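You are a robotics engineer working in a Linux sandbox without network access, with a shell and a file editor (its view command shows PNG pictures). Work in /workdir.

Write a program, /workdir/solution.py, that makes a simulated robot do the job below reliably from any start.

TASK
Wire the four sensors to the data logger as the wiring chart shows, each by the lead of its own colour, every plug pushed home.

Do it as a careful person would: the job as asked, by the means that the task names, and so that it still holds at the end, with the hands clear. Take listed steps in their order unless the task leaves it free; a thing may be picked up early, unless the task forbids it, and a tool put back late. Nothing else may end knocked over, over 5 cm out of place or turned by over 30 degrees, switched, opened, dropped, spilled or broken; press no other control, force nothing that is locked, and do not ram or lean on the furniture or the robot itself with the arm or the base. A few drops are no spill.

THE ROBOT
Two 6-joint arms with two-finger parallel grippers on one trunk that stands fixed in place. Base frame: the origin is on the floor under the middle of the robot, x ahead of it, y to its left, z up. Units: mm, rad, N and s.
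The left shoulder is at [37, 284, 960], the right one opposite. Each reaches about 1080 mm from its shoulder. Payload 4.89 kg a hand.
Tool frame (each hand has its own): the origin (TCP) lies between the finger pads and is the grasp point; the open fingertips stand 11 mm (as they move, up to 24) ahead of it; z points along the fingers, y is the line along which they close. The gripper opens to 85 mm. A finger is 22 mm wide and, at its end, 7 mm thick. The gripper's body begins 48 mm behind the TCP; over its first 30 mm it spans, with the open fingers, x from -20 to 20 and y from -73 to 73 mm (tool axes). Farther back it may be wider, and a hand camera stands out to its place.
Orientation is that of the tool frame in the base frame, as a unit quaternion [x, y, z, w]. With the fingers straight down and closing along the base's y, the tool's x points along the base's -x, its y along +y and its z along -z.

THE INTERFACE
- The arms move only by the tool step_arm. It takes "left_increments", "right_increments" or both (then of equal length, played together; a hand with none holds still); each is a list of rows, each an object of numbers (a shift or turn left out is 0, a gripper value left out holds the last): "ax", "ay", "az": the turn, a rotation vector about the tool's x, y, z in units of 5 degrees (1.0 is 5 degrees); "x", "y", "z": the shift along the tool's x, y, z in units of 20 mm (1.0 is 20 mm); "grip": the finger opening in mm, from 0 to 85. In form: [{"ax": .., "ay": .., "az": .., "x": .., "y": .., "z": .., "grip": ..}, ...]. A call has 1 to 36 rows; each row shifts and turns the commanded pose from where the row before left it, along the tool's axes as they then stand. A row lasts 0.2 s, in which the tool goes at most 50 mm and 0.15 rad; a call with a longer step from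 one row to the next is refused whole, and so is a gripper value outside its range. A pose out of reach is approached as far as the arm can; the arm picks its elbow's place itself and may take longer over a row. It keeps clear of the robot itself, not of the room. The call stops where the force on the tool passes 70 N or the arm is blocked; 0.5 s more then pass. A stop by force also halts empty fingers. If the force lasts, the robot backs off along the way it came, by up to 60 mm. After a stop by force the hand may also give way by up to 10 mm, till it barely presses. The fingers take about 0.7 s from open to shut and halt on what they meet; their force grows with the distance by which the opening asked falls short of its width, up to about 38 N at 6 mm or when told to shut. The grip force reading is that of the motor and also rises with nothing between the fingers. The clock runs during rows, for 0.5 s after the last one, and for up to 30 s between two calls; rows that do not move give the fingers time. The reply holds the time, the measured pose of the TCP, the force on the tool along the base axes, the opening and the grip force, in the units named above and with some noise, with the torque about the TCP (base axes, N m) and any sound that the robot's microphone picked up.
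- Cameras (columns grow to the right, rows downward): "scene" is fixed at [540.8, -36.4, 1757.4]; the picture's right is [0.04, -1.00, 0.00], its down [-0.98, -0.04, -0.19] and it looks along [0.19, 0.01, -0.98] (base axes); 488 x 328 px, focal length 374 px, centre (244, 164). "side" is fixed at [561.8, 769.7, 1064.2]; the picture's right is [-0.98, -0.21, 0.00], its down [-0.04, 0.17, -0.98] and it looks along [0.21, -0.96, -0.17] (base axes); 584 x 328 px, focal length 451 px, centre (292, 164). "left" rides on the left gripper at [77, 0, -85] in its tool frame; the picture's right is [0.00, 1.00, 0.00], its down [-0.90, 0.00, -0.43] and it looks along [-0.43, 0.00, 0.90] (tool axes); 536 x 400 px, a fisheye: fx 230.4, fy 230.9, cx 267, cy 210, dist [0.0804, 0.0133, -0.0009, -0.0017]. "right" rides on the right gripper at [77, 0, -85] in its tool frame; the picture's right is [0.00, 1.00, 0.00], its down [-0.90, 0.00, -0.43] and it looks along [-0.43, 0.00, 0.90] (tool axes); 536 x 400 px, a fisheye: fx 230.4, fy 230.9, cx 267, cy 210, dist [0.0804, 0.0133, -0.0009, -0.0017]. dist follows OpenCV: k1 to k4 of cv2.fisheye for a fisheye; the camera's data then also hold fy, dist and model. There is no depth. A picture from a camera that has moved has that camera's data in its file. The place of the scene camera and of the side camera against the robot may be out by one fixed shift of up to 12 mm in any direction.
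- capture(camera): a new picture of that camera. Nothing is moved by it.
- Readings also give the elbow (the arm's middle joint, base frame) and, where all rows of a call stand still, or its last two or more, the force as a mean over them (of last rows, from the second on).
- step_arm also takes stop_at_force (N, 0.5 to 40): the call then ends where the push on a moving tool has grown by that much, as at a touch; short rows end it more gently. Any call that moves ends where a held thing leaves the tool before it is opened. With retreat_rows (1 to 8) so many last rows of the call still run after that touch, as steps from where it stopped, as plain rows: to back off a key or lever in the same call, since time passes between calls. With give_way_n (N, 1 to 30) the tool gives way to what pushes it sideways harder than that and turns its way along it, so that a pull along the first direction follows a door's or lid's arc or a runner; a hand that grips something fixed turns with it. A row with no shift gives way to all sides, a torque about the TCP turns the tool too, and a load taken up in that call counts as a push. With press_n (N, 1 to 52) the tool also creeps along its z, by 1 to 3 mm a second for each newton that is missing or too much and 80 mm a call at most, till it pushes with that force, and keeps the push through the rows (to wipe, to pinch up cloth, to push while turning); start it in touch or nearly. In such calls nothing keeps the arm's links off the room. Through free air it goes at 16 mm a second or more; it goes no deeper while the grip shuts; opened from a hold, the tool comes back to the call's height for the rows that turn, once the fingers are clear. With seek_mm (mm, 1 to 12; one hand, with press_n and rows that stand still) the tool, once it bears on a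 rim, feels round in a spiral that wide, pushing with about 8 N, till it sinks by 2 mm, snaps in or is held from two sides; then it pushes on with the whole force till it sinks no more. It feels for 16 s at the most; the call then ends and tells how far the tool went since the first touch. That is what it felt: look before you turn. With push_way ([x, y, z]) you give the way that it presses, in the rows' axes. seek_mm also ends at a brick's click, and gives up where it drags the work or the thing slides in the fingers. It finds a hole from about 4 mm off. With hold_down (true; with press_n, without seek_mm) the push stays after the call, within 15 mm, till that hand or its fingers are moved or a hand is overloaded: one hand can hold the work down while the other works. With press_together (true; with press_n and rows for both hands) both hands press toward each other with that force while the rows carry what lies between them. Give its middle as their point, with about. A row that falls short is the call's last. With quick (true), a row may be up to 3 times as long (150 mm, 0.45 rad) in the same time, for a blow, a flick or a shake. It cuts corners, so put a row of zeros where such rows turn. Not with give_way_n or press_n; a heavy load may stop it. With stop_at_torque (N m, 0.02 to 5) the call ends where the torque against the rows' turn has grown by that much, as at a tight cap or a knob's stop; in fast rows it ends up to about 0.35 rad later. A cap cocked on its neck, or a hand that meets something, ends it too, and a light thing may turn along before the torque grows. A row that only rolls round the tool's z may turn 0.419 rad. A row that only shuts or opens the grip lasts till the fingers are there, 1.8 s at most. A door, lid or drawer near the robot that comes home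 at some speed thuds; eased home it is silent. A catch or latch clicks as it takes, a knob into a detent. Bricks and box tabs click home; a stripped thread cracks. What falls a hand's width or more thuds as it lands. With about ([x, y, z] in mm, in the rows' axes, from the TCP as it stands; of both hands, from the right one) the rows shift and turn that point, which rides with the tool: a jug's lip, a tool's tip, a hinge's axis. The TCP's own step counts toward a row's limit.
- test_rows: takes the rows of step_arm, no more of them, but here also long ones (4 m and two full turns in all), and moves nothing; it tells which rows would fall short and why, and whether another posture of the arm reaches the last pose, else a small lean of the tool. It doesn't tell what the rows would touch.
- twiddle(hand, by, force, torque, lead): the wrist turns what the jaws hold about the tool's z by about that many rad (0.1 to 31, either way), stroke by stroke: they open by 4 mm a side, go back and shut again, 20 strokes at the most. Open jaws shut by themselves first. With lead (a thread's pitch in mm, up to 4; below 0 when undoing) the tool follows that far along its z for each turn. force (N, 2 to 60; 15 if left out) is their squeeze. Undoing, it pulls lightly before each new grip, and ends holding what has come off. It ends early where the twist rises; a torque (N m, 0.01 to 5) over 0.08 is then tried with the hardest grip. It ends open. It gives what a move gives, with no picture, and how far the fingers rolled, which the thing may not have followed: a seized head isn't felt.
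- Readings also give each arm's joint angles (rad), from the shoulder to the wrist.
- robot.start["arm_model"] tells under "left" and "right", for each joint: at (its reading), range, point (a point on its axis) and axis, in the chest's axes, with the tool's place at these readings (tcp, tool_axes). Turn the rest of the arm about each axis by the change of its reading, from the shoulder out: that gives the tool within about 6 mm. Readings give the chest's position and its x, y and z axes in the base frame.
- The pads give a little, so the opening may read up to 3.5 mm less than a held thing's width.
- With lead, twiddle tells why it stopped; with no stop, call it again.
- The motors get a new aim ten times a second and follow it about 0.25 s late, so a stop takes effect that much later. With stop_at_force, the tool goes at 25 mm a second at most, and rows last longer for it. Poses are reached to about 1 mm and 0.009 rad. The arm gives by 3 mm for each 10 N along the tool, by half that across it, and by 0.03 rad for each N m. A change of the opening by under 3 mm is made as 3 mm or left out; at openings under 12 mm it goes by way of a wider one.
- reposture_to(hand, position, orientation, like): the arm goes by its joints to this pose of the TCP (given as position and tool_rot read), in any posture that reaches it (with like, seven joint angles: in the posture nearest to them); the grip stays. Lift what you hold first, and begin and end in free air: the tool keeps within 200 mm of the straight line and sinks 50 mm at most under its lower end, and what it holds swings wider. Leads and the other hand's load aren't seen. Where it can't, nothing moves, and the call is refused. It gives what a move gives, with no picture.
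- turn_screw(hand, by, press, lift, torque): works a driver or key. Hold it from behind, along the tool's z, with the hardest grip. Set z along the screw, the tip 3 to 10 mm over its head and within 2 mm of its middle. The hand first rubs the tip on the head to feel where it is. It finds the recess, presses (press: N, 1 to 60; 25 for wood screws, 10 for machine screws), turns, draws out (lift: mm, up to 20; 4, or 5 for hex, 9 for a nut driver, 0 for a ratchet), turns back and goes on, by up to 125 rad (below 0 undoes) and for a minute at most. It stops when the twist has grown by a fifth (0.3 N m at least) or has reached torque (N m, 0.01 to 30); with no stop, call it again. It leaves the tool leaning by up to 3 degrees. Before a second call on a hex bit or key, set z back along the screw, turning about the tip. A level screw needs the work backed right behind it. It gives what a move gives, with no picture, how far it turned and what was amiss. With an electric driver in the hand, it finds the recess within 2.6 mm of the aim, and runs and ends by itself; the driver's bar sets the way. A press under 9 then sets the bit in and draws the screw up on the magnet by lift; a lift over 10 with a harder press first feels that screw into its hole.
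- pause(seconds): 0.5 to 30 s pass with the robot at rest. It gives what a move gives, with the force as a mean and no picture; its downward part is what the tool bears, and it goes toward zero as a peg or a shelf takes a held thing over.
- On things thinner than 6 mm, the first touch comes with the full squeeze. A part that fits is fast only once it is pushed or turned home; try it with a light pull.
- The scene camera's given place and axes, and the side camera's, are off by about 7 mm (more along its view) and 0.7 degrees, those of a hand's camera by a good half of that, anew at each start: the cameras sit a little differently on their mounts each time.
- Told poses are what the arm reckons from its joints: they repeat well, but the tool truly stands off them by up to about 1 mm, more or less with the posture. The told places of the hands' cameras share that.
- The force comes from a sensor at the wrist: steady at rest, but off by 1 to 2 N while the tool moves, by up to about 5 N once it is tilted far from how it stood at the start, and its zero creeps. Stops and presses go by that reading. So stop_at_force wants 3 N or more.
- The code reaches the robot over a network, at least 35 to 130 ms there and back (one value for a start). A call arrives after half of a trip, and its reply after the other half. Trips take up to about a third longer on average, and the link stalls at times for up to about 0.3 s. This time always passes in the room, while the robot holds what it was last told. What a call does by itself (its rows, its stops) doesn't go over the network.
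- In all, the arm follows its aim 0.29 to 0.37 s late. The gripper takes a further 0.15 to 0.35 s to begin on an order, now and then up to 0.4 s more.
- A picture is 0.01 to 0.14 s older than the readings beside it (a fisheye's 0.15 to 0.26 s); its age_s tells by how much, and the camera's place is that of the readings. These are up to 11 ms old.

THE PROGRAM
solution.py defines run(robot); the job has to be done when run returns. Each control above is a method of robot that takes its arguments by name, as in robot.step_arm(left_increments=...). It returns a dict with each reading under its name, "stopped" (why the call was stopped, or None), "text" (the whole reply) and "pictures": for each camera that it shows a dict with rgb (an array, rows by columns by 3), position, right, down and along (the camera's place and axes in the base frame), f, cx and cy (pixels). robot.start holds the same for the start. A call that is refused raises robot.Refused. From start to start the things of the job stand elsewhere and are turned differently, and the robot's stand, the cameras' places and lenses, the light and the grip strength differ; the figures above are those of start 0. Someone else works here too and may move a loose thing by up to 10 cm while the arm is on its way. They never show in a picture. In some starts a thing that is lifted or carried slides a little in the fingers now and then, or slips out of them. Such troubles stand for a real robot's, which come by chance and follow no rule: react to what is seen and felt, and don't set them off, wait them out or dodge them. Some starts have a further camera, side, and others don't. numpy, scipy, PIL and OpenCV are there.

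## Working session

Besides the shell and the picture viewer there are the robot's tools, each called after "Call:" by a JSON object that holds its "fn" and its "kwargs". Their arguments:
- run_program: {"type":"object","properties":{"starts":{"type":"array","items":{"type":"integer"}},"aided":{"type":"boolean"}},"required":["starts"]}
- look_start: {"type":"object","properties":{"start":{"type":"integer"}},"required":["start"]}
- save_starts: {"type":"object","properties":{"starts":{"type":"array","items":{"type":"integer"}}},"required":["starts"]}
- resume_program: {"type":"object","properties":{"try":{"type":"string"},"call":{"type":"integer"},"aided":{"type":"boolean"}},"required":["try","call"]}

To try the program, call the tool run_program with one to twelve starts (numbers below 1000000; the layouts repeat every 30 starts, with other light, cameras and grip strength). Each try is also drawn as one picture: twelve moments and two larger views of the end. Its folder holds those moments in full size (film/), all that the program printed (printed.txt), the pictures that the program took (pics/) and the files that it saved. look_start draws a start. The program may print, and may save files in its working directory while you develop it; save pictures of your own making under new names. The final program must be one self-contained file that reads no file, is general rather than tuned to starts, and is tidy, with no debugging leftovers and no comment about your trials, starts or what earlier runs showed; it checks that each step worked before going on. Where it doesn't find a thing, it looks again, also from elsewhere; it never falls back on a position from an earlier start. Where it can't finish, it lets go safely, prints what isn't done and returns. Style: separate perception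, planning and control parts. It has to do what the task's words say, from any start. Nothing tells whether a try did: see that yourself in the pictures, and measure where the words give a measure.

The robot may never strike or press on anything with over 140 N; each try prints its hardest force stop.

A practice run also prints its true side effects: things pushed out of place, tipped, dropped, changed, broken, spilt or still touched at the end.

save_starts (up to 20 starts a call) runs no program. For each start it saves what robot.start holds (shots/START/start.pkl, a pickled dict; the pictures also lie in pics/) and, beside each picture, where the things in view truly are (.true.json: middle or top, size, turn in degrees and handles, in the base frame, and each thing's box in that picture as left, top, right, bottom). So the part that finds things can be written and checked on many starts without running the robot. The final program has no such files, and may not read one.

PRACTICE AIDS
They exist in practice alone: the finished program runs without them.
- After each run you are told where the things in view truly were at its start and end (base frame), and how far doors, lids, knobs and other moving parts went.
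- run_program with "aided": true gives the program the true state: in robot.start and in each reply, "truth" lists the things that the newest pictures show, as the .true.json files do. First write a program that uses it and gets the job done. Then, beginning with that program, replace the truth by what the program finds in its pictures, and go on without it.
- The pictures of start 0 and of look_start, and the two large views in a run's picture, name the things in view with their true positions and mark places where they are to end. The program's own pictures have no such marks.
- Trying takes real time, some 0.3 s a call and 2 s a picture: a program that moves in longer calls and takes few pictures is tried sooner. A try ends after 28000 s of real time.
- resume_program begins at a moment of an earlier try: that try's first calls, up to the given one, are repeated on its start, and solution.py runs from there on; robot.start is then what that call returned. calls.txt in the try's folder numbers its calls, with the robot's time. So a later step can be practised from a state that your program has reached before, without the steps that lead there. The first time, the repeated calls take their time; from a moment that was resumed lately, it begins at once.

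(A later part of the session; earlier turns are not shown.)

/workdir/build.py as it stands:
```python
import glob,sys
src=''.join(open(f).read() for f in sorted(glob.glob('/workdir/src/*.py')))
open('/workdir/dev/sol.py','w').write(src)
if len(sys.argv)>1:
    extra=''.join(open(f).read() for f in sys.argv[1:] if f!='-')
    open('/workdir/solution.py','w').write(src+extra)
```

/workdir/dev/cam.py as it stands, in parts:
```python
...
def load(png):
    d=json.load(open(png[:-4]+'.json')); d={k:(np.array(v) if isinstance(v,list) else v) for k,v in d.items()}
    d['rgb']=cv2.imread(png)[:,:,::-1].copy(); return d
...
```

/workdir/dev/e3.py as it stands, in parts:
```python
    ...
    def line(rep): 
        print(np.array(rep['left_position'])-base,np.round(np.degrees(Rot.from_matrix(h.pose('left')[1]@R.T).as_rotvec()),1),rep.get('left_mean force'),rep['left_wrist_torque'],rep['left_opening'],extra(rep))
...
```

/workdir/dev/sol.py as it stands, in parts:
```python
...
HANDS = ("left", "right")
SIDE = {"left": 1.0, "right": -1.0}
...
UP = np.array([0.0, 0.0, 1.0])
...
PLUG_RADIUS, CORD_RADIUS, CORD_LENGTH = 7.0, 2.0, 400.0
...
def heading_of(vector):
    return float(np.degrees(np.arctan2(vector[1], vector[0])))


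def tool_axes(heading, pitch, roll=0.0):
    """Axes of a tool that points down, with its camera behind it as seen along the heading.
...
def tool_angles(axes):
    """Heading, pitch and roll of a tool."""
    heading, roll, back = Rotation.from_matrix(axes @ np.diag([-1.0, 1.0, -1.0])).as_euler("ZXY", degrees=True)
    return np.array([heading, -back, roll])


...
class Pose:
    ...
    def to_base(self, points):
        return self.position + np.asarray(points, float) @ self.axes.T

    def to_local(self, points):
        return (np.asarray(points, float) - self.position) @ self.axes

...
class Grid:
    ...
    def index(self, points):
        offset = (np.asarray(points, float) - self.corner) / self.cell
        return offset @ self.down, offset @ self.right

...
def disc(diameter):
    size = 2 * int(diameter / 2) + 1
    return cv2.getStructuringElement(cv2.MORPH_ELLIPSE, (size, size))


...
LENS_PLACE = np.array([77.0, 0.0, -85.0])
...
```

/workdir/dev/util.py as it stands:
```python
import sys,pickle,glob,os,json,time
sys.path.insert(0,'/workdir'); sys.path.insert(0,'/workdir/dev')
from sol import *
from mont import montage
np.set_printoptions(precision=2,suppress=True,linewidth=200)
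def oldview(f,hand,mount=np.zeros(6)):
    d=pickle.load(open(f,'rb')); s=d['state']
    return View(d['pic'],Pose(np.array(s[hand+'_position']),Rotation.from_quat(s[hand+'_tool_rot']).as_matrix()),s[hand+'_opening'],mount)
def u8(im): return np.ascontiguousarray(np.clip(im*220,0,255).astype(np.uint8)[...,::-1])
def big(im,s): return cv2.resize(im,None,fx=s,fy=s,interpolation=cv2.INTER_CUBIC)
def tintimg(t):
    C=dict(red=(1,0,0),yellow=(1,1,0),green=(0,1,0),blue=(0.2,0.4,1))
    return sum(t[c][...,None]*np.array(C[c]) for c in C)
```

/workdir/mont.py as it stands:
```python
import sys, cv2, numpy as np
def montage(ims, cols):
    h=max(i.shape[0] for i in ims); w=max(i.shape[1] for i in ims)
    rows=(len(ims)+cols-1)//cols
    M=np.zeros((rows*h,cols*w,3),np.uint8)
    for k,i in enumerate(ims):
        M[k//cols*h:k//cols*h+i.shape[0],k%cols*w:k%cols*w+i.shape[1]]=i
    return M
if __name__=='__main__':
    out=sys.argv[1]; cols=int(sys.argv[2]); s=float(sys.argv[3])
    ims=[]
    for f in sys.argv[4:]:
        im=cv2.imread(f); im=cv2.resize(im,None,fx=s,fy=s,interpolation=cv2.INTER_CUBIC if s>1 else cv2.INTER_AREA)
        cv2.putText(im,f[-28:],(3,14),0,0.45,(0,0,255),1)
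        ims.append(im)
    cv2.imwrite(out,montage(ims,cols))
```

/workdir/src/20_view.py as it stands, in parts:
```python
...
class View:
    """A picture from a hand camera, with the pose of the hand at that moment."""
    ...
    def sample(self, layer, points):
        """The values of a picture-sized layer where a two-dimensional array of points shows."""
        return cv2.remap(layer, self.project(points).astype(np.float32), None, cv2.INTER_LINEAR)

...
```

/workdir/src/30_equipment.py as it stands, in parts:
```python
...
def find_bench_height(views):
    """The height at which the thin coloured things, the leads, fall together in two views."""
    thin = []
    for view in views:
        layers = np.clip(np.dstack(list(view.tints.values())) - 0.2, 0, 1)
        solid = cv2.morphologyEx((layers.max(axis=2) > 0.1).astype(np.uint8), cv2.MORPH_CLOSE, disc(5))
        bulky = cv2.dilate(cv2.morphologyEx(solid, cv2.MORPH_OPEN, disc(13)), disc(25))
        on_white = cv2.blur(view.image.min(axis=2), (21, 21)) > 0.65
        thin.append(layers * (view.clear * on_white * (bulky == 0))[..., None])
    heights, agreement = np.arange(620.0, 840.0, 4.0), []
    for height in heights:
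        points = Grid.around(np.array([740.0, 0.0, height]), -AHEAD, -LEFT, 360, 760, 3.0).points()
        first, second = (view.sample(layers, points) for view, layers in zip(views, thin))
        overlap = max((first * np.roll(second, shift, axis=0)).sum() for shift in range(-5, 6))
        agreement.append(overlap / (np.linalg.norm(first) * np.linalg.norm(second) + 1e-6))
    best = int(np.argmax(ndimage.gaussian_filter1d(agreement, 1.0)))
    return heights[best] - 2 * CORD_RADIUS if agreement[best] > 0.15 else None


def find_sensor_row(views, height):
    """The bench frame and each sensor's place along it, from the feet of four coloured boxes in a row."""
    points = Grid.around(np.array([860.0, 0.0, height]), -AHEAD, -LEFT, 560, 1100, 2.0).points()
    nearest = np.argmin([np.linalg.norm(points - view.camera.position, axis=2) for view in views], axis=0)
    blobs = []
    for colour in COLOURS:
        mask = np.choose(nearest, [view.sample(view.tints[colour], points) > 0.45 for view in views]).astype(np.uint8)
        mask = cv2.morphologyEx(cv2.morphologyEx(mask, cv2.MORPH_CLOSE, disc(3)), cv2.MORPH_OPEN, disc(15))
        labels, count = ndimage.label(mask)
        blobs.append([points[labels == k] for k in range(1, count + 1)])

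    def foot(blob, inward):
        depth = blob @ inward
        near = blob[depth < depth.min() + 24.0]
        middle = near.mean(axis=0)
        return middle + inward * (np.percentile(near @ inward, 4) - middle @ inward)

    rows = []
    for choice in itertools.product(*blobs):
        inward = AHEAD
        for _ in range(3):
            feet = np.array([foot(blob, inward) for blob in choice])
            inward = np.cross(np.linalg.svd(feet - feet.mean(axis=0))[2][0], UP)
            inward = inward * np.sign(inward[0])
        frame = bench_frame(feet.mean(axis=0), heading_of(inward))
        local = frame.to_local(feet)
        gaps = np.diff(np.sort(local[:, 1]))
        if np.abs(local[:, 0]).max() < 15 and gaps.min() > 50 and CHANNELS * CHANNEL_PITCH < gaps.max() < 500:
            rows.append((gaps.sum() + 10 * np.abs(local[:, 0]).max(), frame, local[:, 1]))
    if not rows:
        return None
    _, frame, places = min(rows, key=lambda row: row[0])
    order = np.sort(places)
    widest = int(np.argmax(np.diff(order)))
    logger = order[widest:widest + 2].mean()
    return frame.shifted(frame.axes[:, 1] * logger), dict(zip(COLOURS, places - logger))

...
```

```bash
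cd /workdir; python3 - <<'EOF'
f='src/30_equipment.py'; s=open(f).read()
s=s.replace('''        first, second = (view.sample(layers, points) for view, layers in zip(views, thin))
''','''        first, second = (ndimage.gaussian_filter(view.sample(layers, points), (1.2, 1.8, 0), order=(0, 1, 0))
                         for view, layers in zip(views, thin))
''')
s=s.replace('''points) > 0.45 for view in views]).astype(np.uint8)
        mask = cv2.morphologyEx(cv2.morphologyEx(mask, cv2.MORPH_CLOSE, disc(3)), cv2.MORPH_OPEN, disc(15))
        labels, count = ndimage.label(mask)
''','''points) > 0.3 for view in views])
        holes, _ = ndimage.label(~mask)
        mask |= np.bincount(holes.ravel())[holes] < 400
        labels, count = ndimage.label(cv2.morphologyEx(mask.astype(np.uint8), cv2.MORPH_OPEN, disc(15)))
''')
s=s.replace("rows.append((gaps.sum() + 10 * np.abs(local[:, 0]).max(),","rows.append((gaps.sum() + frame.position[0] + 5 * np.abs(local[:, 0]).max(),")
s=s.replace("return heights[best] - 2 * CORD_RADIUS if","return heights[best] - PLUG_RADIUS if")
open(f,'w').write(s)
EOF
python3 build.py; python3 - <<'EOF'
import sys; sys.path.insert(0,'dev')
from util import *
for s in range(120,130):
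    vs=[oldview(f'runs/006_start{s}/L.pkl','left'),oldview(f'runs/006_start{s}/R.pkl','right')]
    t=time.time();h=find_bench_height(vs); t1=time.time()-t
    fr,pl=find_sensor_row(vs,h)
    print(s,h,fr.position,round(heading_of(fr.axes[:,0]),1),{k:round(v) for k,v in pl.items()},round(t1,2),round(time.time()-t,2))
EOF
```

```text
120 741.0 [851.15 -34.03 741.  ] 1.0 {'red': 268, 'yellow': 172, 'green': -269, 'blue': -172} 0.46 0.65
121 745.0 [848.3  -24.57 745.  ] -0.2 {'red': 270, 'yellow': 175, 'green': -270, 'blue': -175} 0.48 0.65
122 737.0 [1056.02 -101.53  737.  ] 0.6 {'red': 302, 'yellow': 176, 'green': -300, 'blue': -176} 0.47 0.63
123 745.0 [855.23  24.86 745.  ] 0.9 {'red': 269, 'yellow': 175, 'green': -273, 'blue': -175} 0.47 0.62
124 741.0 [901.98 -79.78 741.  ] -1.4 {'red': 270, 'yellow': 173, 'green': -273, 'blue': -173} 0.47 0.62
125 741.0 [902.26 -79.01 741.  ] 1.0 {'red': 268, 'yellow': 173, 'green': -272, 'blue': -173} 0.47 0.63
126 741.0 [850.39  20.96 741.  ] 1.8 {'red': 269, 'yellow': 175, 'green': -272, 'blue': -175} 0.49 0.65
127 745.0 [847.95 -26.51 745.  ] 0.8 {'red': 272, 'yellow': 179, 'green': -274, 'blue': -179} 0.5 0.65
128 737.0 [860.77 -30.55 737.  ] 0.1 {'red': 279, 'yellow': 179, 'green': -280, 'blue': -179} 0.49 0.65
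129 733.0 [857.49 -25.93 733.  ] -0.2 {'red': 275, 'yellow': 176, 'green': -274, 'blue': -176} 0.51 0.65
```

```bash
cd /workdir; python3 - <<'EOF'
f='src/30_equipment.py'; s=open(f).read()
a=s.index('    def foot('); b=s.index('    rows = []')
s=s[:a]+'''    def foot(blob, inward):
        depth, across = blob @ inward, blob @ np.cross(UP, inward)
        near = depth < depth.min() + 50.0
        strips = ((across[near] - across[near].min()) / 4.0).astype(int)
        fronts = blob[near][np.ravel(ndimage.minimum_position(depth[near], strips, np.unique(strips)))]
        return fronts[np.abs(fronts @ inward - np.median(fronts @ inward)) < 8.0].mean(axis=0)

'''+s[b:]
s=s.replace("np.abs(fronts @ inward - np.median(fronts @ inward)) < 8.0","np.abs(fronts @ inward - np.sort(fronts @ inward)[len(fronts) // 2]) < 8.0")
open(f,'w').write(s)
EOF
python3 build.py; python3 - <<'EOF'
import sys; sys.path.insert(0,'dev')
from util import *
for s in range(120,130):
    vs=[oldview(f'runs/006_start{s}/L.pkl','left'),oldview(f'runs/006_start{s}/R.pkl','right')]
    t=time.time();h=find_bench_height(vs); t1=time.time()-t
    fr,pl=find_sensor_row(vs,h)
    print(s,h,fr.position,round(heading_of(fr.axes[:,0]),1),{k:round(v) for k,v in pl.items()},round(t1,2),round(time.time()-t,2))
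EOF
```

```text
120 741.0 [852.62 -33.59 741.  ] 1.0 {'red': 266, 'yellow': 172, 'green': -270, 'blue': -172} 0.44 0.68
121 745.0 [849.03 -24.35 745.  ] -0.3 {'red': 270, 'yellow': 174, 'green': -270, 'blue': -174} 0.43 0.65
122 737.0 [906.55 -85.12 737.  ] 1.1 {'red': 278, 'yellow': 166, 'green': -265, 'blue': -166} 0.45 0.64
123 745.0 [855.92  24.53 745.  ] 0.9 {'red': 268, 'yellow': 176, 'green': -272, 'blue': -176} 0.47 0.68
124 741.0 [902.85 -79.45 741.  ] -1.4 {'red': 269, 'yellow': 173, 'green': -271, 'blue': -173} 0.46 0.68
125 741.0 [903.71 -78.52 741.  ] 1.1 {'red': 267, 'yellow': 173, 'green': -271, 'blue': -173} 0.48 0.69
126 741.0 [851.5   20.31 741.  ] 1.9 {'red': 268, 'yellow': 174, 'green': -272, 'blue': -174} 0.48 0.67
127 745.0 [850.65 -30.77 745.  ] 0.4 {'red': 275, 'yellow': 173, 'green': -269, 'blue': -173} 0.47 0.64
128 737.0 [861.71 -30.68 737.  ] 0.2 {'red': 277, 'yellow': 179, 'green': -279, 'blue': -179} 0.48 0.65
129 733.0 [858.37 -25.53 733.  ] -0.1 {'red': 275, 'yellow': 175, 'green': -273, 'blue': -175} 0.48 0.63
```

```bash
cd /workdir/src; cat > 70_arms.py <<'EOF'


# =============================================================================
# Control: the arms
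# =============================================================================

ROW_SHIFT, ROW_TURN, MOST_ROWS = 20.0, 5.0, 36
WIDE_OPEN = 85.0


def poses_between(start, goal, step):
    """Poses along a straight line, turned through heading, pitch and roll so that the wrist never winds up."""
    first, last = tool_angles(start.axes), tool_angles(goal.axes)
    count = int(max(1, np.ceil(np.linalg.norm(goal.position - start.position) / step),
                    np.ceil(np.abs(last - first).sum() / min(7.5, step / 2.5 + 1.0))))
    return [Pose(start.position + share * (goal.position - start.position), tool_axes(*(first + share * (last - first))))
            for share in np.arange(1, count + 1) / count]


def row_between(start, goal):
    shift = start.to_local(goal.position) / ROW_SHIFT
    turn = Rotation.from_matrix(start.axes.T @ goal.axes).as_rotvec(degrees=True) / ROW_TURN
    return dict(zip(("x", "y", "z", "ax", "ay", "az"), map(float, [*shift, *turn])))


class Arms:
    """Moves the hands, keeps the latest readings and takes pictures."""

    def __init__(self, robot):
        self.robot = robot
        self.reading = dict(robot.start)
        self.mounts = {hand: np.zeros(6) for hand in HANDS}

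    def pose(self, hand):
        return Pose(np.array(self.reading[f"{hand}_position"], float),
                    Rotation.from_quat(self.reading[f"{hand}_tool_rot"]).as_matrix())

    def opening(self, hand):
        return float(self.reading[f"{hand}_opening"])

    def force(self, hand):
        return np.array(self.reading[f"{hand}_ft_force"], float)

    def heard(self, sound):
        return any(line.startswith("heard") and sound in line for line in self.reading["text"].splitlines())

    def step(self, rows, **options):
        """Play the rows of one or both hands; tells why the robot stopped early, if it did."""
        self.reading.update(self.robot.step_arm(**{f"{hand}_increments": r for hand, r in rows.items()}, **options))
        return self.reading["stopped"]

    def follow(self, routes, step=40.0, grip=None, settle=2, **options):
        """Take one or both hands through their waypoints, `step` mm a row, and let them settle."""
        rows = {}
        for hand, route in routes.items():
            poses = [self.pose(hand)]
            for waypoint in route:
                poses += poses_between(poses[-1], waypoint, step)
            rows[hand] = [row_between(a, b) for a, b in zip(poses, poses[1:])]
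            if grip is not None:
                rows[hand][0]["grip"] = float(grip)
        count = max(map(len, rows.values())) + settle
        rows = {hand: r + [{}] * (count - len(r)) for hand, r in rows.items()}
        for first in range(0, count, MOST_ROWS):
            stopped = self.step({hand: r[first:first + MOST_ROWS] for hand, r in rows.items()}, **options)
            if stopped:
                return stopped
        return None

    def go(self, hand, *route, **options):
        return self.follow({hand: route}, **options)

    def place_exactly(self, hand, goal, tolerance=0.45):
        for _ in range(3):
            if np.linalg.norm(self.pose(hand).position - goal.position) < tolerance:
                break
            self.go(hand, goal, step=10.0, settle=1)

    def grip(self, hand, opening):
        self.step({hand: [{"grip": float(opening)}, {}]})
        return self.opening(hand)

    def look(self, hand):
        reply = self.robot.capture(camera=hand)
        return View(reply["pictures"][hand], self.pose(hand), self.opening(hand), self.mounts[hand])
EOF
cat > /workdir/dev/log.py <<'EOF'


# ---- development logging (not part of the final program)
import pickle, time
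np.set_printoptions(precision=2,suppress=True,linewidth=200)
_N=[0]; TAG=['']
def _look(self,hand):
    reply=self.robot.capture(camera=hand)
    pic=dict(reply["pictures"][hand]); rgb=pic.pop('rgb')
    _N[0]+=1
    import inspect
    tag=inspect.stack()[1].function
    if tag.startswith('<'): tag=inspect.stack()[2].function
    pickle.dump(dict(pic=pic,png=cv2.imencode('.png',rgb)[1],hand=hand,pos=self.pose(hand).position,axes=self.pose(hand).axes,opening=self.opening(hand),mount=self.mounts[hand],truth=reply.get('truth'),t=self.reading['t']),open(f'v{_N[0]:03d}_{hand[0]}_{tag}.pkl','wb'))
    self.truth=reply.get('truth')
    return View(reply["pictures"][hand], self.pose(hand), self.opening(hand), self.mounts[hand])
Arms.look=_look
EOF
cat >> /workdir/dev/util.py <<'EOF'
def getview(f,mount=None):
    d=pickle.load(open(f,'rb')); pic=dict(d['pic']); pic['rgb']=cv2.imdecode(d['png'],1)
    v=View(pic,Pose(d['pos'],d['axes']),d['opening'],d['mount'] if mount is None else mount); v.hand=d['hand']; v.truth=d['truth']; v.rgb=pic['rgb']; v.name=os.path.basename(f)[:-4]; v.t=d['t']
    return v
def views(run,pat='',**k): return [getview(f,**k) for f in sorted(glob.glob(f'{run}/v[0-9]*{pat}*.pkl'))]
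EOF
cat > /workdir/dev/e5.py <<'EOF'

def lens_pose(frame, lens, heading, pitch, roll=0.0):
    axes = frame.axes @ tool_axes(heading, pitch, roll)
    return Pose(frame.to_base(lens) - axes @ LENS_PLACE, axes)

def run(robot):
    arms=Arms(robot)
    arms.follow({h:[Pose(np.array([620,SIDE[h]*150,960.]),tool_axes(0,30))] for h in HANDS})
    vs=[arms.look(h) for h in HANDS]
    z=find_bench_height(vs); frame,places=find_sensor_row(vs,z)
    print(z,frame.position)
    park={h:Pose(np.array([520,SIDE[h]*380,1020.]),tool_axes(0,20)) for h in HANDS}
    for h,o in (HANDS,HANDS[::-1]):
        s=SIDE[h]
        arms.go(o,park[o])
        for lens,ang in [((-195,s*40,120),(0,45,0)),((-155,s*60,150),(0,14,0)),((-165,s*0,105),(s*35,40,0)),((-175,s*130,120),(0,35,s*25)),((-180,s*200,85),(0,47,0)),((-160,s*250,105),(-s*38,38,0)),((-110,s*10,175),(0,72,0))]:
            r=arms.go(h,lens_pose(frame,lens,*ang))
            if r: print(r)
            arms.look(h)
    arms.follow({h:[lens_pose(frame,(-190,SIDE[h]*130,250),0,8)] for h in HANDS[1:]})
    arms.follow({h:[lens_pose(frame,(-190,SIDE[h]*130,250),0,8)] for h in HANDS})
    [arms.look(h) for h in HANDS]
EOF
cd /workdir; python3 build.py dev/log.py dev/e5.py
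```

```text
(no output)
```

Call:
{"fn": "run_program", "kwargs": {"starts": [130,132,136,138,146,147], "aided": true}}

```text
start 130: the program ran to its end; ended at 54 s after 37 calls; force stops 0; side effects: none; picture: runs/007_start130/film.png
truly, at the start (base frame, mm): red lead middle [729.0, -156.0, 743.0]; red plug middle [663.0, -59.0, 747.0], turned 30.0 degrees; red plug middle [702.0, -42.0, 747.0], turned -157.0 degrees; yellow lead middle [819.0, 189.0, 743.0]; yellow plug middle [786.0, 76.0, 747.0], turned -7.0 degrees; yellow plug middle [827.0, 71.0, 747.0], turned 153.0 degrees; blue lead middle [679.0, 180.0, 743.0]; blue plug middle [665.0, 64.0, 747.0], turned 5.0 degrees; blue plug middle [707.0, 66.0, 747.0], turned -178.0 degrees; green lead middle [808.0, -269.0, 743.0]; green plug middle [753.0, -172.0, 747.0], turned 30.0 degrees; green plug middle [790.0, -152.0, 747.0], turned -151.0 degrees; sieve lid middle [710.0, 445.0, 754.0], turned -90.0 degrees
truly, at the end (base frame, mm): red lead middle [729.0, -156.0, 743.0]; red plug middle [663.0, -59.0, 747.0], turned 30.0 degrees; red plug middle [702.0, -42.0, 747.0], turned -157.0 degrees; yellow lead middle [819.0, 189.0, 743.0]; yellow plug middle [786.0, 76.0, 747.0], turned -7.0 degrees; yellow plug middle [827.0, 71.0, 747.0], turned 153.0 degrees; blue lead middle [679.0, 180.0, 743.0]; blue plug middle [665.0, 64.0, 747.0], turned 5.0 degrees; blue plug middle [707.0, 66.0, 747.0], turned -178.0 degrees; green lead middle [808.0, -269.0, 743.0]; green plug middle [753.0, -172.0, 747.0], turned 30.0 degrees; green plug middle [790.0, -152.0, 747.0], turned -151.0 degrees; wiring chart middle [1082.0, -82.0, 873.0], turned -95.0 degrees; sieve lid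 middle [710.0, 445.0, 754.0], turned -90.0 degrees; black sieve middle [825.0, 445.0, 756.0], turned -110.0 degrees; cell head middle [800.0, -500.0, 765.0], turned -90.0 degrees
741.0 [849.16 -26.35 741.  ]

start 132: the program ran to its end; ended at 57 s after 37 calls; force stops 0; side effects: none; picture: runs/007_start132/film.png
truly, at the start (base frame, mm): red lead middle [655.0, -255.0, 743.0]; red plug middle [661.0, -137.0, 747.0], turned -7.0 degrees; red plug middle [702.0, -147.0, 747.0], turned 166.0 degrees; yellow lead middle [735.0, 118.0, 745.0]; yellow plug middle [746.0, -8.0, 747.0], turned -170.0 degrees; yellow plug middle [788.0, 23.0, 747.0], turned 10.0 degrees; blue lead middle [701.0, 146.0, 743.0]; blue plug middle [651.0, 39.0, 747.0], turned -11.0 degrees; blue plug middle [693.0, 29.0, 747.0], turned 167.0 degrees; green lead middle [761.0, -242.0, 743.0]; green plug middle [770.0, -125.0, 747.0], turned 0.0 degrees; green plug middle [811.0, -135.0, 747.0], turned 164.0 degrees; sieve lid middle [710.0, 445.0, 754.0], turned -90.0 degrees; black sieve middle [825.0, 445.0, 756.0], turned -110.0 degrees; teal sieve middle [705.0, 560.0, 756.0], turned -98.0 degrees
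truly, at the end (base frame, mm): red lead middle [655.0, -255.0, 743.0]; red plug middle [661.0, -137.0, 747.0], turned -7.0 degrees; red plug middle [702.0, -147.0, 747.0], turned 166.0 degrees; yellow lead middle [735.0, 118.0, 745.0]; yellow plug middle [746.0, -8.0, 747.0], turned -170.0 degrees; yellow plug middle [788.0, 23.0, 747.0], turned 10.0 degrees; blue lead middle [701.0, 146.0, 743.0]; blue plug middle [651.0, 39.0, 747.0], turned -11.0 degrees; blue plug middle [693.0, 29.0, 747.0], turned 167.0 degrees; green lead middle [761.0, -242.0, 743.0]; green plug middle [770.0, -125.0, 747.0], turned 0.0 degrees; green plug middle [811.0, -135.0, 747.0], turned 164.0 degrees; wiring chart middle [1089.0, -15.0, 873.0], turned -90.0 degrees; cell head middle [800.0, -500.0, 765.0], turned -90.0 degrees; sieve lid middle [710.0, 445.0, 754.0], turned -90.0 degrees; black sieve middle [825.0, 445.0, 756.0], turned -110.0 degrees
741.0 [856.86 -29.58 741.  ]

start 136: the program ran to its end; ended at 55 s after 37 calls; force stops 0; side effects: none; picture: runs/007_start136/film.png
truly, at the start (base frame, mm): red lead middle [598.0, -199.0, 736.0]; red plug middle [664.0, -104.0, 746.0], turned 155.0 degrees; red plug middle [698.0, -178.0, 747.0], turned 91.0 degrees; yellow lead middle [737.0, 184.0, 743.0]; yellow plug middle [770.0, 71.0, 747.0], turned 29.0 degrees; yellow plug middle [808.0, 90.0, 747.0], turned -171.0 degrees; blue lead middle [763.0, 103.0, 748.0]; blue plug middle [718.0, -5.0, 747.0], turned -9.0 degrees; blue plug middle [759.0, -11.0, 747.0], turned 170.0 degrees; green lead middle [756.0, -251.0, 743.0]; green plug middle [755.0, -134.0, 747.0], turned 171.0 degrees; green plug middle [791.0, -138.0, 747.0],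 turned 170.0 degrees; sieve lid middle [710.0, 445.0, 754.0], turned -90.0 degrees; black sieve middle [825.0, 445.0, 756.0], turned -110.0 degrees
truly, at the end (base frame, mm): red lead middle [598.0, -199.0, 736.0]; red plug middle [664.0, -104.0, 746.0], turned 155.0 degrees; red plug middle [698.0, -178.0, 747.0], turned 91.0 degrees; yellow lead middle [737.0, 184.0, 743.0]; yellow plug middle [770.0, 71.0, 747.0], turned 29.0 degrees; yellow plug middle [808.0, 90.0, 747.0], turned -171.0 degrees; blue lead middle [763.0, 103.0, 748.0]; blue plug middle [718.0, -5.0, 747.0], turned -9.0 degrees; blue plug middle [759.0, -11.0, 747.0], turned 170.0 degrees; green lead middle [756.0, -251.0, 743.0]; green plug middle [755.0, -134.0, 747.0], turned 171.0 degrees; green plug middle [791.0, -138.0, 747.0], turned 170.0 degrees; sieve lid middle [710.0, 445.0, 754.0], turned -90.0 degrees; black sieve middle [825.0, 445.0, 756.0], turned -110.0 degrees; wiring chart middle [1134.0, 54.0, 873.0], turned -76.0 degrees; cell head middle [800.0, -500.0, 765.0], turned -90.0 degrees
741.0 [855.59 -27.35 741.  ]

start 138: the program ran to its end; ended at 57 s after 37 calls; force stops 0; side effects: none; picture: runs/007_start138/film.png
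truly, at the start (base frame, mm): red lead middle [787.0, -337.0, 743.0]; red plug middle [765.0, -219.0, 747.0], turned 4.0 degrees; red plug middle [810.0, -224.0, 747.0], turned 179.0 degrees; yellow lead middle [772.0, 86.0, 743.0]; yellow plug middle [774.0, -32.0, 747.0], turned 13.0 degrees; yellow plug middle [815.0, -23.0, 747.0], turned 20.0 degrees; blue lead middle [752.0, 149.0, 744.0]; blue plug middle [677.0, 66.0, 747.0], turned 151.0 degrees; blue plug middle [697.0, 41.0, 747.0], turned 151.0 degrees; green lead middle [740.0, -165.0, 743.0]; green plug middle [691.0, -58.0, 747.0], turned 18.0 degrees; green plug middle [732.0, -49.0, 747.0], turned -166.0 degrees; sieve lid middle [710.0, 395.0, 754.0], turned -90.0 degrees
truly, at the end (base frame, mm): red lead middle [787.0, -337.0, 743.0]; red plug middle [765.0, -219.0, 747.0], turned 4.0 degrees; red plug middle [810.0, -224.0, 747.0], turned 179.0 degrees; yellow lead middle [772.0, 86.0, 743.0]; yellow plug middle [774.0, -32.0, 747.0], turned 13.0 degrees; yellow plug middle [815.0, -23.0, 747.0], turned 20.0 degrees; blue lead middle [752.0, 149.0, 744.0]; blue plug middle [677.0, 66.0, 747.0], turned 151.0 degrees; blue plug middle [697.0, 41.0, 747.0], turned 151.0 degrees; green lead middle [740.0, -165.0, 743.0]; green plug middle [691.0, -58.0, 747.0], turned 18.0 degrees; green plug middle [732.0, -49.0, 747.0], turned -166.0 degrees; wiring chart middle [1116.0, -58.0, 873.0], turned -96.0 degrees; sieve lid middle [710.0, 395.0, 754.0], turned -90.0 degrees; black sieve middle [825.0, 395.0, 756.0], turned -110.0 degrees; cell head middle [800.0, -550.0, 765.0], turned -90.0 degrees
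729.0 [865.26 -75.33 729.  ]

start 146: the program ran to its end; ended at 54 s after 37 calls; force stops 0; side effects: none; picture: runs/007_start146/film.png
truly, at the start (base frame, mm): red lead middle [703.0, -316.0, 743.0]; red plug middle [670.0, -203.0, 747.0], turned 12.0 degrees; red plug middle [712.0, -199.0, 747.0], turned -175.0 degrees; yellow lead middle [763.0, 11.0, 743.0]; yellow plug middle [746.0, -105.0, 747.0], turned 2.0 degrees; yellow plug middle [788.0, -104.0, 747.0], turned 173.0 degrees; blue lead middle [659.0, 9.0, 743.0]; blue plug middle [641.0, -107.0, 747.0], turned 3.0 degrees; blue plug middle [683.0, -106.0, 747.0], turned -180.0 degrees; green lead middle [819.0, -349.0, 743.0]; green plug middle [777.0, -243.0, 747.0], turned -164.0 degrees; green plug middle [817.0, -229.0, 747.0], turned -161.0 degrees
truly, at the end (base frame, mm): red lead middle [703.0, -316.0, 743.0]; red plug middle [670.0, -203.0, 747.0], turned 12.0 degrees; red plug middle [712.0, -199.0, 747.0], turned -175.0 degrees; yellow lead middle [763.0, 11.0, 743.0]; yellow plug middle [746.0, -105.0, 747.0], turned 2.0 degrees; yellow plug middle [788.0, -104.0, 747.0], turned 173.0 degrees; blue lead middle [659.0, 9.0, 743.0]; blue plug middle [641.0, -107.0, 747.0], turned 3.0 degrees; blue plug middle [683.0, -106.0, 747.0], turned -180.0 degrees; green lead middle [819.0, -349.0, 743.0]; green plug middle [777.0, -243.0, 747.0], turned -164.0 degrees; green plug middle [817.0, -229.0, 747.0], turned -161.0 degrees; cell head middle [800.0, -600.0, 765.0], turned -90.0 degrees; sieve lid middle [710.0, 345.0, 754.0], turned -90.0 degrees; black sieve middle [825.0, 345.0, 756.0], turned -110.0 degrees; wiring chart middle [1161.0, -190.0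, 873.0], turned -82.0 degrees
737.0 [ 858.34 -131.38  737.  ]

start 147: the program ran to its end; ended at 58 s after 37 calls; force stops 0; side effects: none; picture: runs/007_start147/film.png
truly, at the start (base frame, mm): red lead middle [693.0, -256.0, 743.0]; red plug middle [706.0, -139.0, 747.0], turned -14.0 degrees; red plug middle [746.0, -151.0, 747.0], turned 163.0 degrees; yellow lead middle [836.0, 201.0, 743.0]; yellow plug middle [842.0, 83.0, 747.0], turned 14.0 degrees; yellow plug middle [883.0, 93.0, 747.0], turned -175.0 degrees; blue lead middle [788.0, 55.0, 743.0]; blue plug middle [817.0, -59.0, 747.0], turned 26.0 degrees; blue plug middle [855.0, -41.0, 747.0], turned -157.0 degrees; green lead middle [796.0, -299.0, 743.0]; green plug middle [809.0, -182.0, 747.0], turned -2.0 degrees; green plug middle [849.0, -194.0, 747.0], turned 163.0 degrees
truly, at the end (base frame, mm): red lead middle [693.0, -256.0, 743.0]; red plug middle [706.0, -139.0, 747.0], turned -14.0 degrees; red plug middle [746.0, -151.0, 747.0], turned 163.0 degrees; yellow lead middle [836.0, 201.0, 743.0]; yellow plug middle [842.0, 83.0, 747.0], turned 14.0 degrees; yellow plug middle [883.0, 93.0, 747.0], turned -175.0 degrees; blue lead middle [788.0, 55.0, 743.0]; blue plug middle [817.0, -59.0, 747.0], turned 26.0 degrees; blue plug middle [855.0, -41.0, 747.0], turned -157.0 degrees; green lead middle [796.0, -299.0, 743.0]; green plug middle [809.0, -182.0, 747.0], turned -2.0 degrees; green plug middle [849.0, -194.0, 747.0], turned 163.0 degrees; sieve lid middle [760.0, 395.0, 754.0], turned -90.0 degrees; black sieve middle [875.0, 395.0, 756.0], turned -110.0 degrees; cell head middle [850.0, -550.0, 765.0], turned -90.0 degrees; wiring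 chart middle [1227.0, -82.0, 873.0], turned -92.0 degrees
733.0 [908.12 -72.8  733.  ]
```

```bash
cd /workdir && ls && ls src dev runs && cat build.py && wc -l src/* && cat src/00_head.py src/10_geometry.py src/20_view.py
```

```text
build.py
dev
mont.py
pics
runs
shots
solution.py
src
start0
v
dev:
base.py
cam.py
e1.py
e2.py
e3.py
e4.py
e5.py
log.py
sol.py
util.py

runs:
003_start0
004_start0
005_start0
006_start120
006_start121
006_start122
006_start123
006_start124
006_start125
006_start126
006_start127
006_start128
006_start129
007_start130
007_start132
007_start136
007_start138
007_start146
007_start147

src:
00_head.py
10_geometry.py
20_view.py
30_equipment.py
70_arms.py
import glob,sys
src=''.join(open(f).read() for f in sorted(glob.glob('/workdir/src/*.py')))
open('/workdir/dev/sol.py','w').write(src)
if len(sys.argv)>1:
    extra=''.join(open(f).read() for f in sys.argv[1:] if f!='-')
    open('/workdir/solution.py','w').write(src+extra)
   29 src/00_head.py
  113 src/10_geometry.py
   79 src/20_view.py
  176 src/30_equipment.py
   85 src/70_arms.py
  482 total
"""Wire four sensors to a data logger as its wiring chart shows.

The two hand cameras find the equipment, calibrate themselves on its sockets and
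read the chart. Then the leads are wired one plug at a time: look, choose a
grasp, pick the plug up, push it home and check it. A plug that lies badly is
first moved to a better place, by its body or by its cord.

Parts: geometry, perception, planning, control, the job. Units are mm, N and
degrees.
"""
import itertools
from dataclasses import dataclass, field, replace

import cv2
import numpy as np
from scipy import ndimage, optimize
from scipy.spatial.transform import Rotation

HANDS = ("left", "right")
SIDE = {"left": 1.0, "right": -1.0}
COLOURS = ("red", "yellow", "green", "blue")
UP = np.array([0.0, 0.0, 1.0])

# The plug, along its axis from its middle toward the pin.
PLUG_REAR, BODY_REAR, BODY_FRONT, COLLAR_FRONT, PIN_TIP = -25.0, -15.0, 11.0, 15.0, 25.0
PLUG_RADIUS, CORD_RADIUS, CORD_LENGTH = 7.0, 2.0, 400.0

# The equipment.
CHANNELS, CHANNEL_PITCH, RING_RADIUS = 6, 34.0, 8.75


# =============================================================================
# Geometry
# =============================================================================

def unit(vector):
    return np.asarray(vector, float) / np.linalg.norm(vector)


def wrap(angle):
    return (angle + 180.0) % 360.0 - 180.0


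def level(heading):
    """The level unit vector with this heading."""
    return np.array([np.cos(np.radians(heading)), np.sin(np.radians(heading)), 0.0])


def heading_of(vector):
    return float(np.degrees(np.arctan2(vector[1], vector[0])))


def tool_axes(heading, pitch, roll=0.0):
    """Axes of a tool that points down, with its camera behind it as seen along the heading.

    The pitch leans the fingertips forward and the roll leans them to the left.
    """
    turn = Rotation.from_euler("ZXY", [heading, roll, -pitch], degrees=True)
    return turn.as_matrix() @ np.diag([-1.0, 1.0, -1.0])


def tool_angles(axes):
    """Heading, pitch and roll of a tool."""
    heading, roll, back = Rotation.from_matrix(axes @ np.diag([-1.0, 1.0, -1.0])).as_euler("ZXY", degrees=True)
    return np.array([heading, -back, roll])


@dataclass(frozen=True)
class Pose:
    position: np.ndarray
    axes: np.ndarray

    def to_base(self, points):
        return self.position + np.asarray(points, float) @ self.axes.T

    def to_local(self, points):
        return (np.asarray(points, float) - self.position) @ self.axes

    def shifted(self, shift):
        return Pose(self.position + shift, self.axes)


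@dataclass(frozen=True)
class Grid:
    """Square cells on a plane: rows run along `down`, columns along `right`."""
    corner: np.ndarray
    down: np.ndarray
    right: np.ndarray
    shape: tuple
    cell: float

    @staticmethod
    def around(middle, down, right, height, width, cell):
        shape = (2 * int(height / cell / 2) + 1, 2 * int(width / cell / 2) + 1)
        corner = middle - cell * (shape[0] // 2 * down + shape[1] // 2 * right)
        return Grid(corner, down, right, shape, cell)

    def point(self, row, column):
        return self.corner + self.cell * (np.multiply.outer(row, self.down) + np.multiply.outer(column, self.right))

    def points(self):
        return self.point(*np.indices(self.shape))

    def index(self, points):
        offset = (np.asarray(points, float) - self.corner) / self.cell
        return offset @ self.down, offset @ self.right

    def lookup(self, layer, points, outside=0.0):
        return ndimage.map_coordinates(layer, self.index(points), order=1, cval=outside)


def disc(diameter):
    size = 2 * int(diameter / 2) + 1
    return cv2.getStructuringElement(cv2.MORPH_ELLIPSE, (size, size))


def box_corners(xs, ys, zs):
    return np.array(list(itertools.product(xs, ys, zs)), float)


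def fingertip(opening):
    """How far the fingertips stand ahead of the TCP: they swing on links of 57 mm."""
    return np.sqrt(57.0 ** 2 - (opening / 2 - 6.0) ** 2) - 33.0


def finger_parts(opening):
    """The corners of convex pieces that make up the fingers, in the tool frame: pads first."""
    inner, tip = opening / 2, fingertip(opening)
    crank = np.arctan2(inner - 4.9, tip + 32.0) - 0.718
    knuckle_y, knuckle_z = 30.6 + 31.8 * np.cos(crank + 0.13), -83.5 - 31.8 * np.sin(crank + 0.13)
    joint = box_corners((-14, 14), (inner + 8, inner + 32), (tip - 51,))
    pad = box_corners((-11, 11), (inner, inner + 7), (tip - 38, tip))
    back = np.vstack([box_corners((-8, 8), (inner + 5, inner + 7), (tip - 2,)),
                      box_corners((-8, 8), (inner + 5, inner + 14), (tip - 18, tip - 34))])
    shank = np.vstack([box_corners((-14, 14), (inner + 2, inner + 16), (tip - 36,)), joint])
    outer = np.vstack([joint, box_corners((-14, 14), (knuckle_y - 12, knuckle_y + 7), (knuckle_z,))])
    link = np.vstack([box_corners((-20, 20), (inner + 1, inner + 14), (tip - 40,)),
                      box_corners((-20, 20), (5, 20), (-78,))])
    return [part * (1, side, 1) for part in (pad, back, shank, outer, link) for side in (1, -1)]


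PALM = [box_corners((-20, 20), (-30, 30), (-78, -48)), box_corners((-32, 32), (-38, 38), (-140, -78))]


# =============================================================================
# Perception: pictures
# =============================================================================

LENS_PLACE = np.array([77.0, 0.0, -85.0])
FIELD_OF_VIEW = np.radians(60.0)


class View:
    """A picture from a hand camera, with the pose of the hand at that moment."""

    def __init__(self, picture, tool, opening, mount_error):
        self.tool, self.opening = tool, opening
        self.focal = np.array([picture["f"], picture.get("fy", picture["f"])], float)
        self.centre = np.array([picture["cx"], picture["cy"]], float)
        self.distortion = np.asarray(picture.get("dist", np.zeros(4)), float)
        self.told = Pose(np.asarray(picture["position"], float),
                         np.column_stack([picture["right"], picture["down"], picture["along"]]).astype(float))
        self.camera = self.corrected(mount_error)
        self.clear = self._clear_pixels(picture["rgb"].shape[:2])
        self.image = self._balanced(picture["rgb"].astype(np.float32))
        self.tints = tints(self.image)

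    def corrected(self, mount_error):
        """The camera's pose, given its shift (mm) and turn (rad) from the told one."""
        return Pose(self.told.to_base(mount_error[:3]),
                    self.told.axes @ Rotation.from_rotvec(mount_error[3:]).as_matrix())

    def _bend(self, angle):
        return angle * np.polyval([*self.distortion[::-1], 1.0], angle ** 2)

    def project(self, points, camera=None):
        local = (camera or self.camera).to_local(points)
        radius = np.hypot(local[..., 0], local[..., 1]) + 1e-9
        angle = np.minimum(np.arctan2(radius, local[..., 2]), np.pi / 2)
        return self.centre + self.focal * local[..., :2] * (self._bend(angle) / radius)[..., None]

    def rays(self, pixels):
        flat = (np.asarray(pixels, float) - self.centre) / self.focal
        bent = np.linalg.norm(flat, axis=-1, keepdims=True) + 1e-9
        angles = np.linspace(0.0, np.pi / 2, 500)
        angle = np.interp(bent, self._bend(angles), angles)
        return np.concatenate([flat * np.sin(angle) / bent, np.cos(angle)], axis=-1) @ self.camera.axes.T

    def sample(self, layer, points):
        """The values of a picture-sized layer where a two-dimensional array of points shows."""
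        return cv2.remap(layer, self.project(points).astype(np.float32), None, cv2.INTER_LINEAR)

    def sees(self, points):
        return self.sample(self.clear, np.atleast_2d(points).reshape(1, -1, 3)).reshape(np.shape(points)[:-1]) > 0.5

    def _clear_pixels(self, shape):
        """1 where the lens shows the room, 0 outside its circle and on the gripper."""
        clear = np.zeros(shape, np.uint8)
        cv2.circle(clear, tuple(int(c) for c in self.centre), int(self.focal[0] * self._bend(FIELD_OF_VIEW)), 1, -1)
        for part in finger_parts(self.opening) + PALM:
            edges = np.vstack([part, (part[:, None] + part[None]).reshape(-1, 3) / 2])
            outline = cv2.convexHull(np.rint(self.project(self.tool.to_base(edges))).astype(np.int32))
            cv2.fillConvexPoly(clear, outline, 0)
        return cv2.erode(clear, disc(3)).astype(np.float32)

    def _balanced(self, rgb):
        """The picture scaled so that its light grey surfaces are white, that is 1."""
        pixels = rgb[self.clear > 0]
        top, low = pixels.max(axis=1), pixels.min(axis=1)
        plain = top - low < 0.25 * top
        light = plain & (low >= np.percentile(low[plain], 65))
        return rgb / np.median(pixels[light], axis=0)


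def tints(image):
    """How strongly each pixel shows each of the four colours: 0 for not at all, 1 for fully."""
    r, g, b = np.moveaxis(image, -1, 0)
    excess = np.stack([(r - np.maximum(g, b)) / 0.55, (np.minimum(r, g) - b) / 0.50,
                       (g - np.maximum(r, b)) / 0.38, (b - np.maximum(r, g)) / 0.42])
    excess = np.where(excess >= excess.max(axis=0), excess, 0.0) / (image.max(axis=-1) + 0.15)
    return dict(zip(COLOURS, np.clip(excess, 0.0, 1.0).astype(np.float32)))
```

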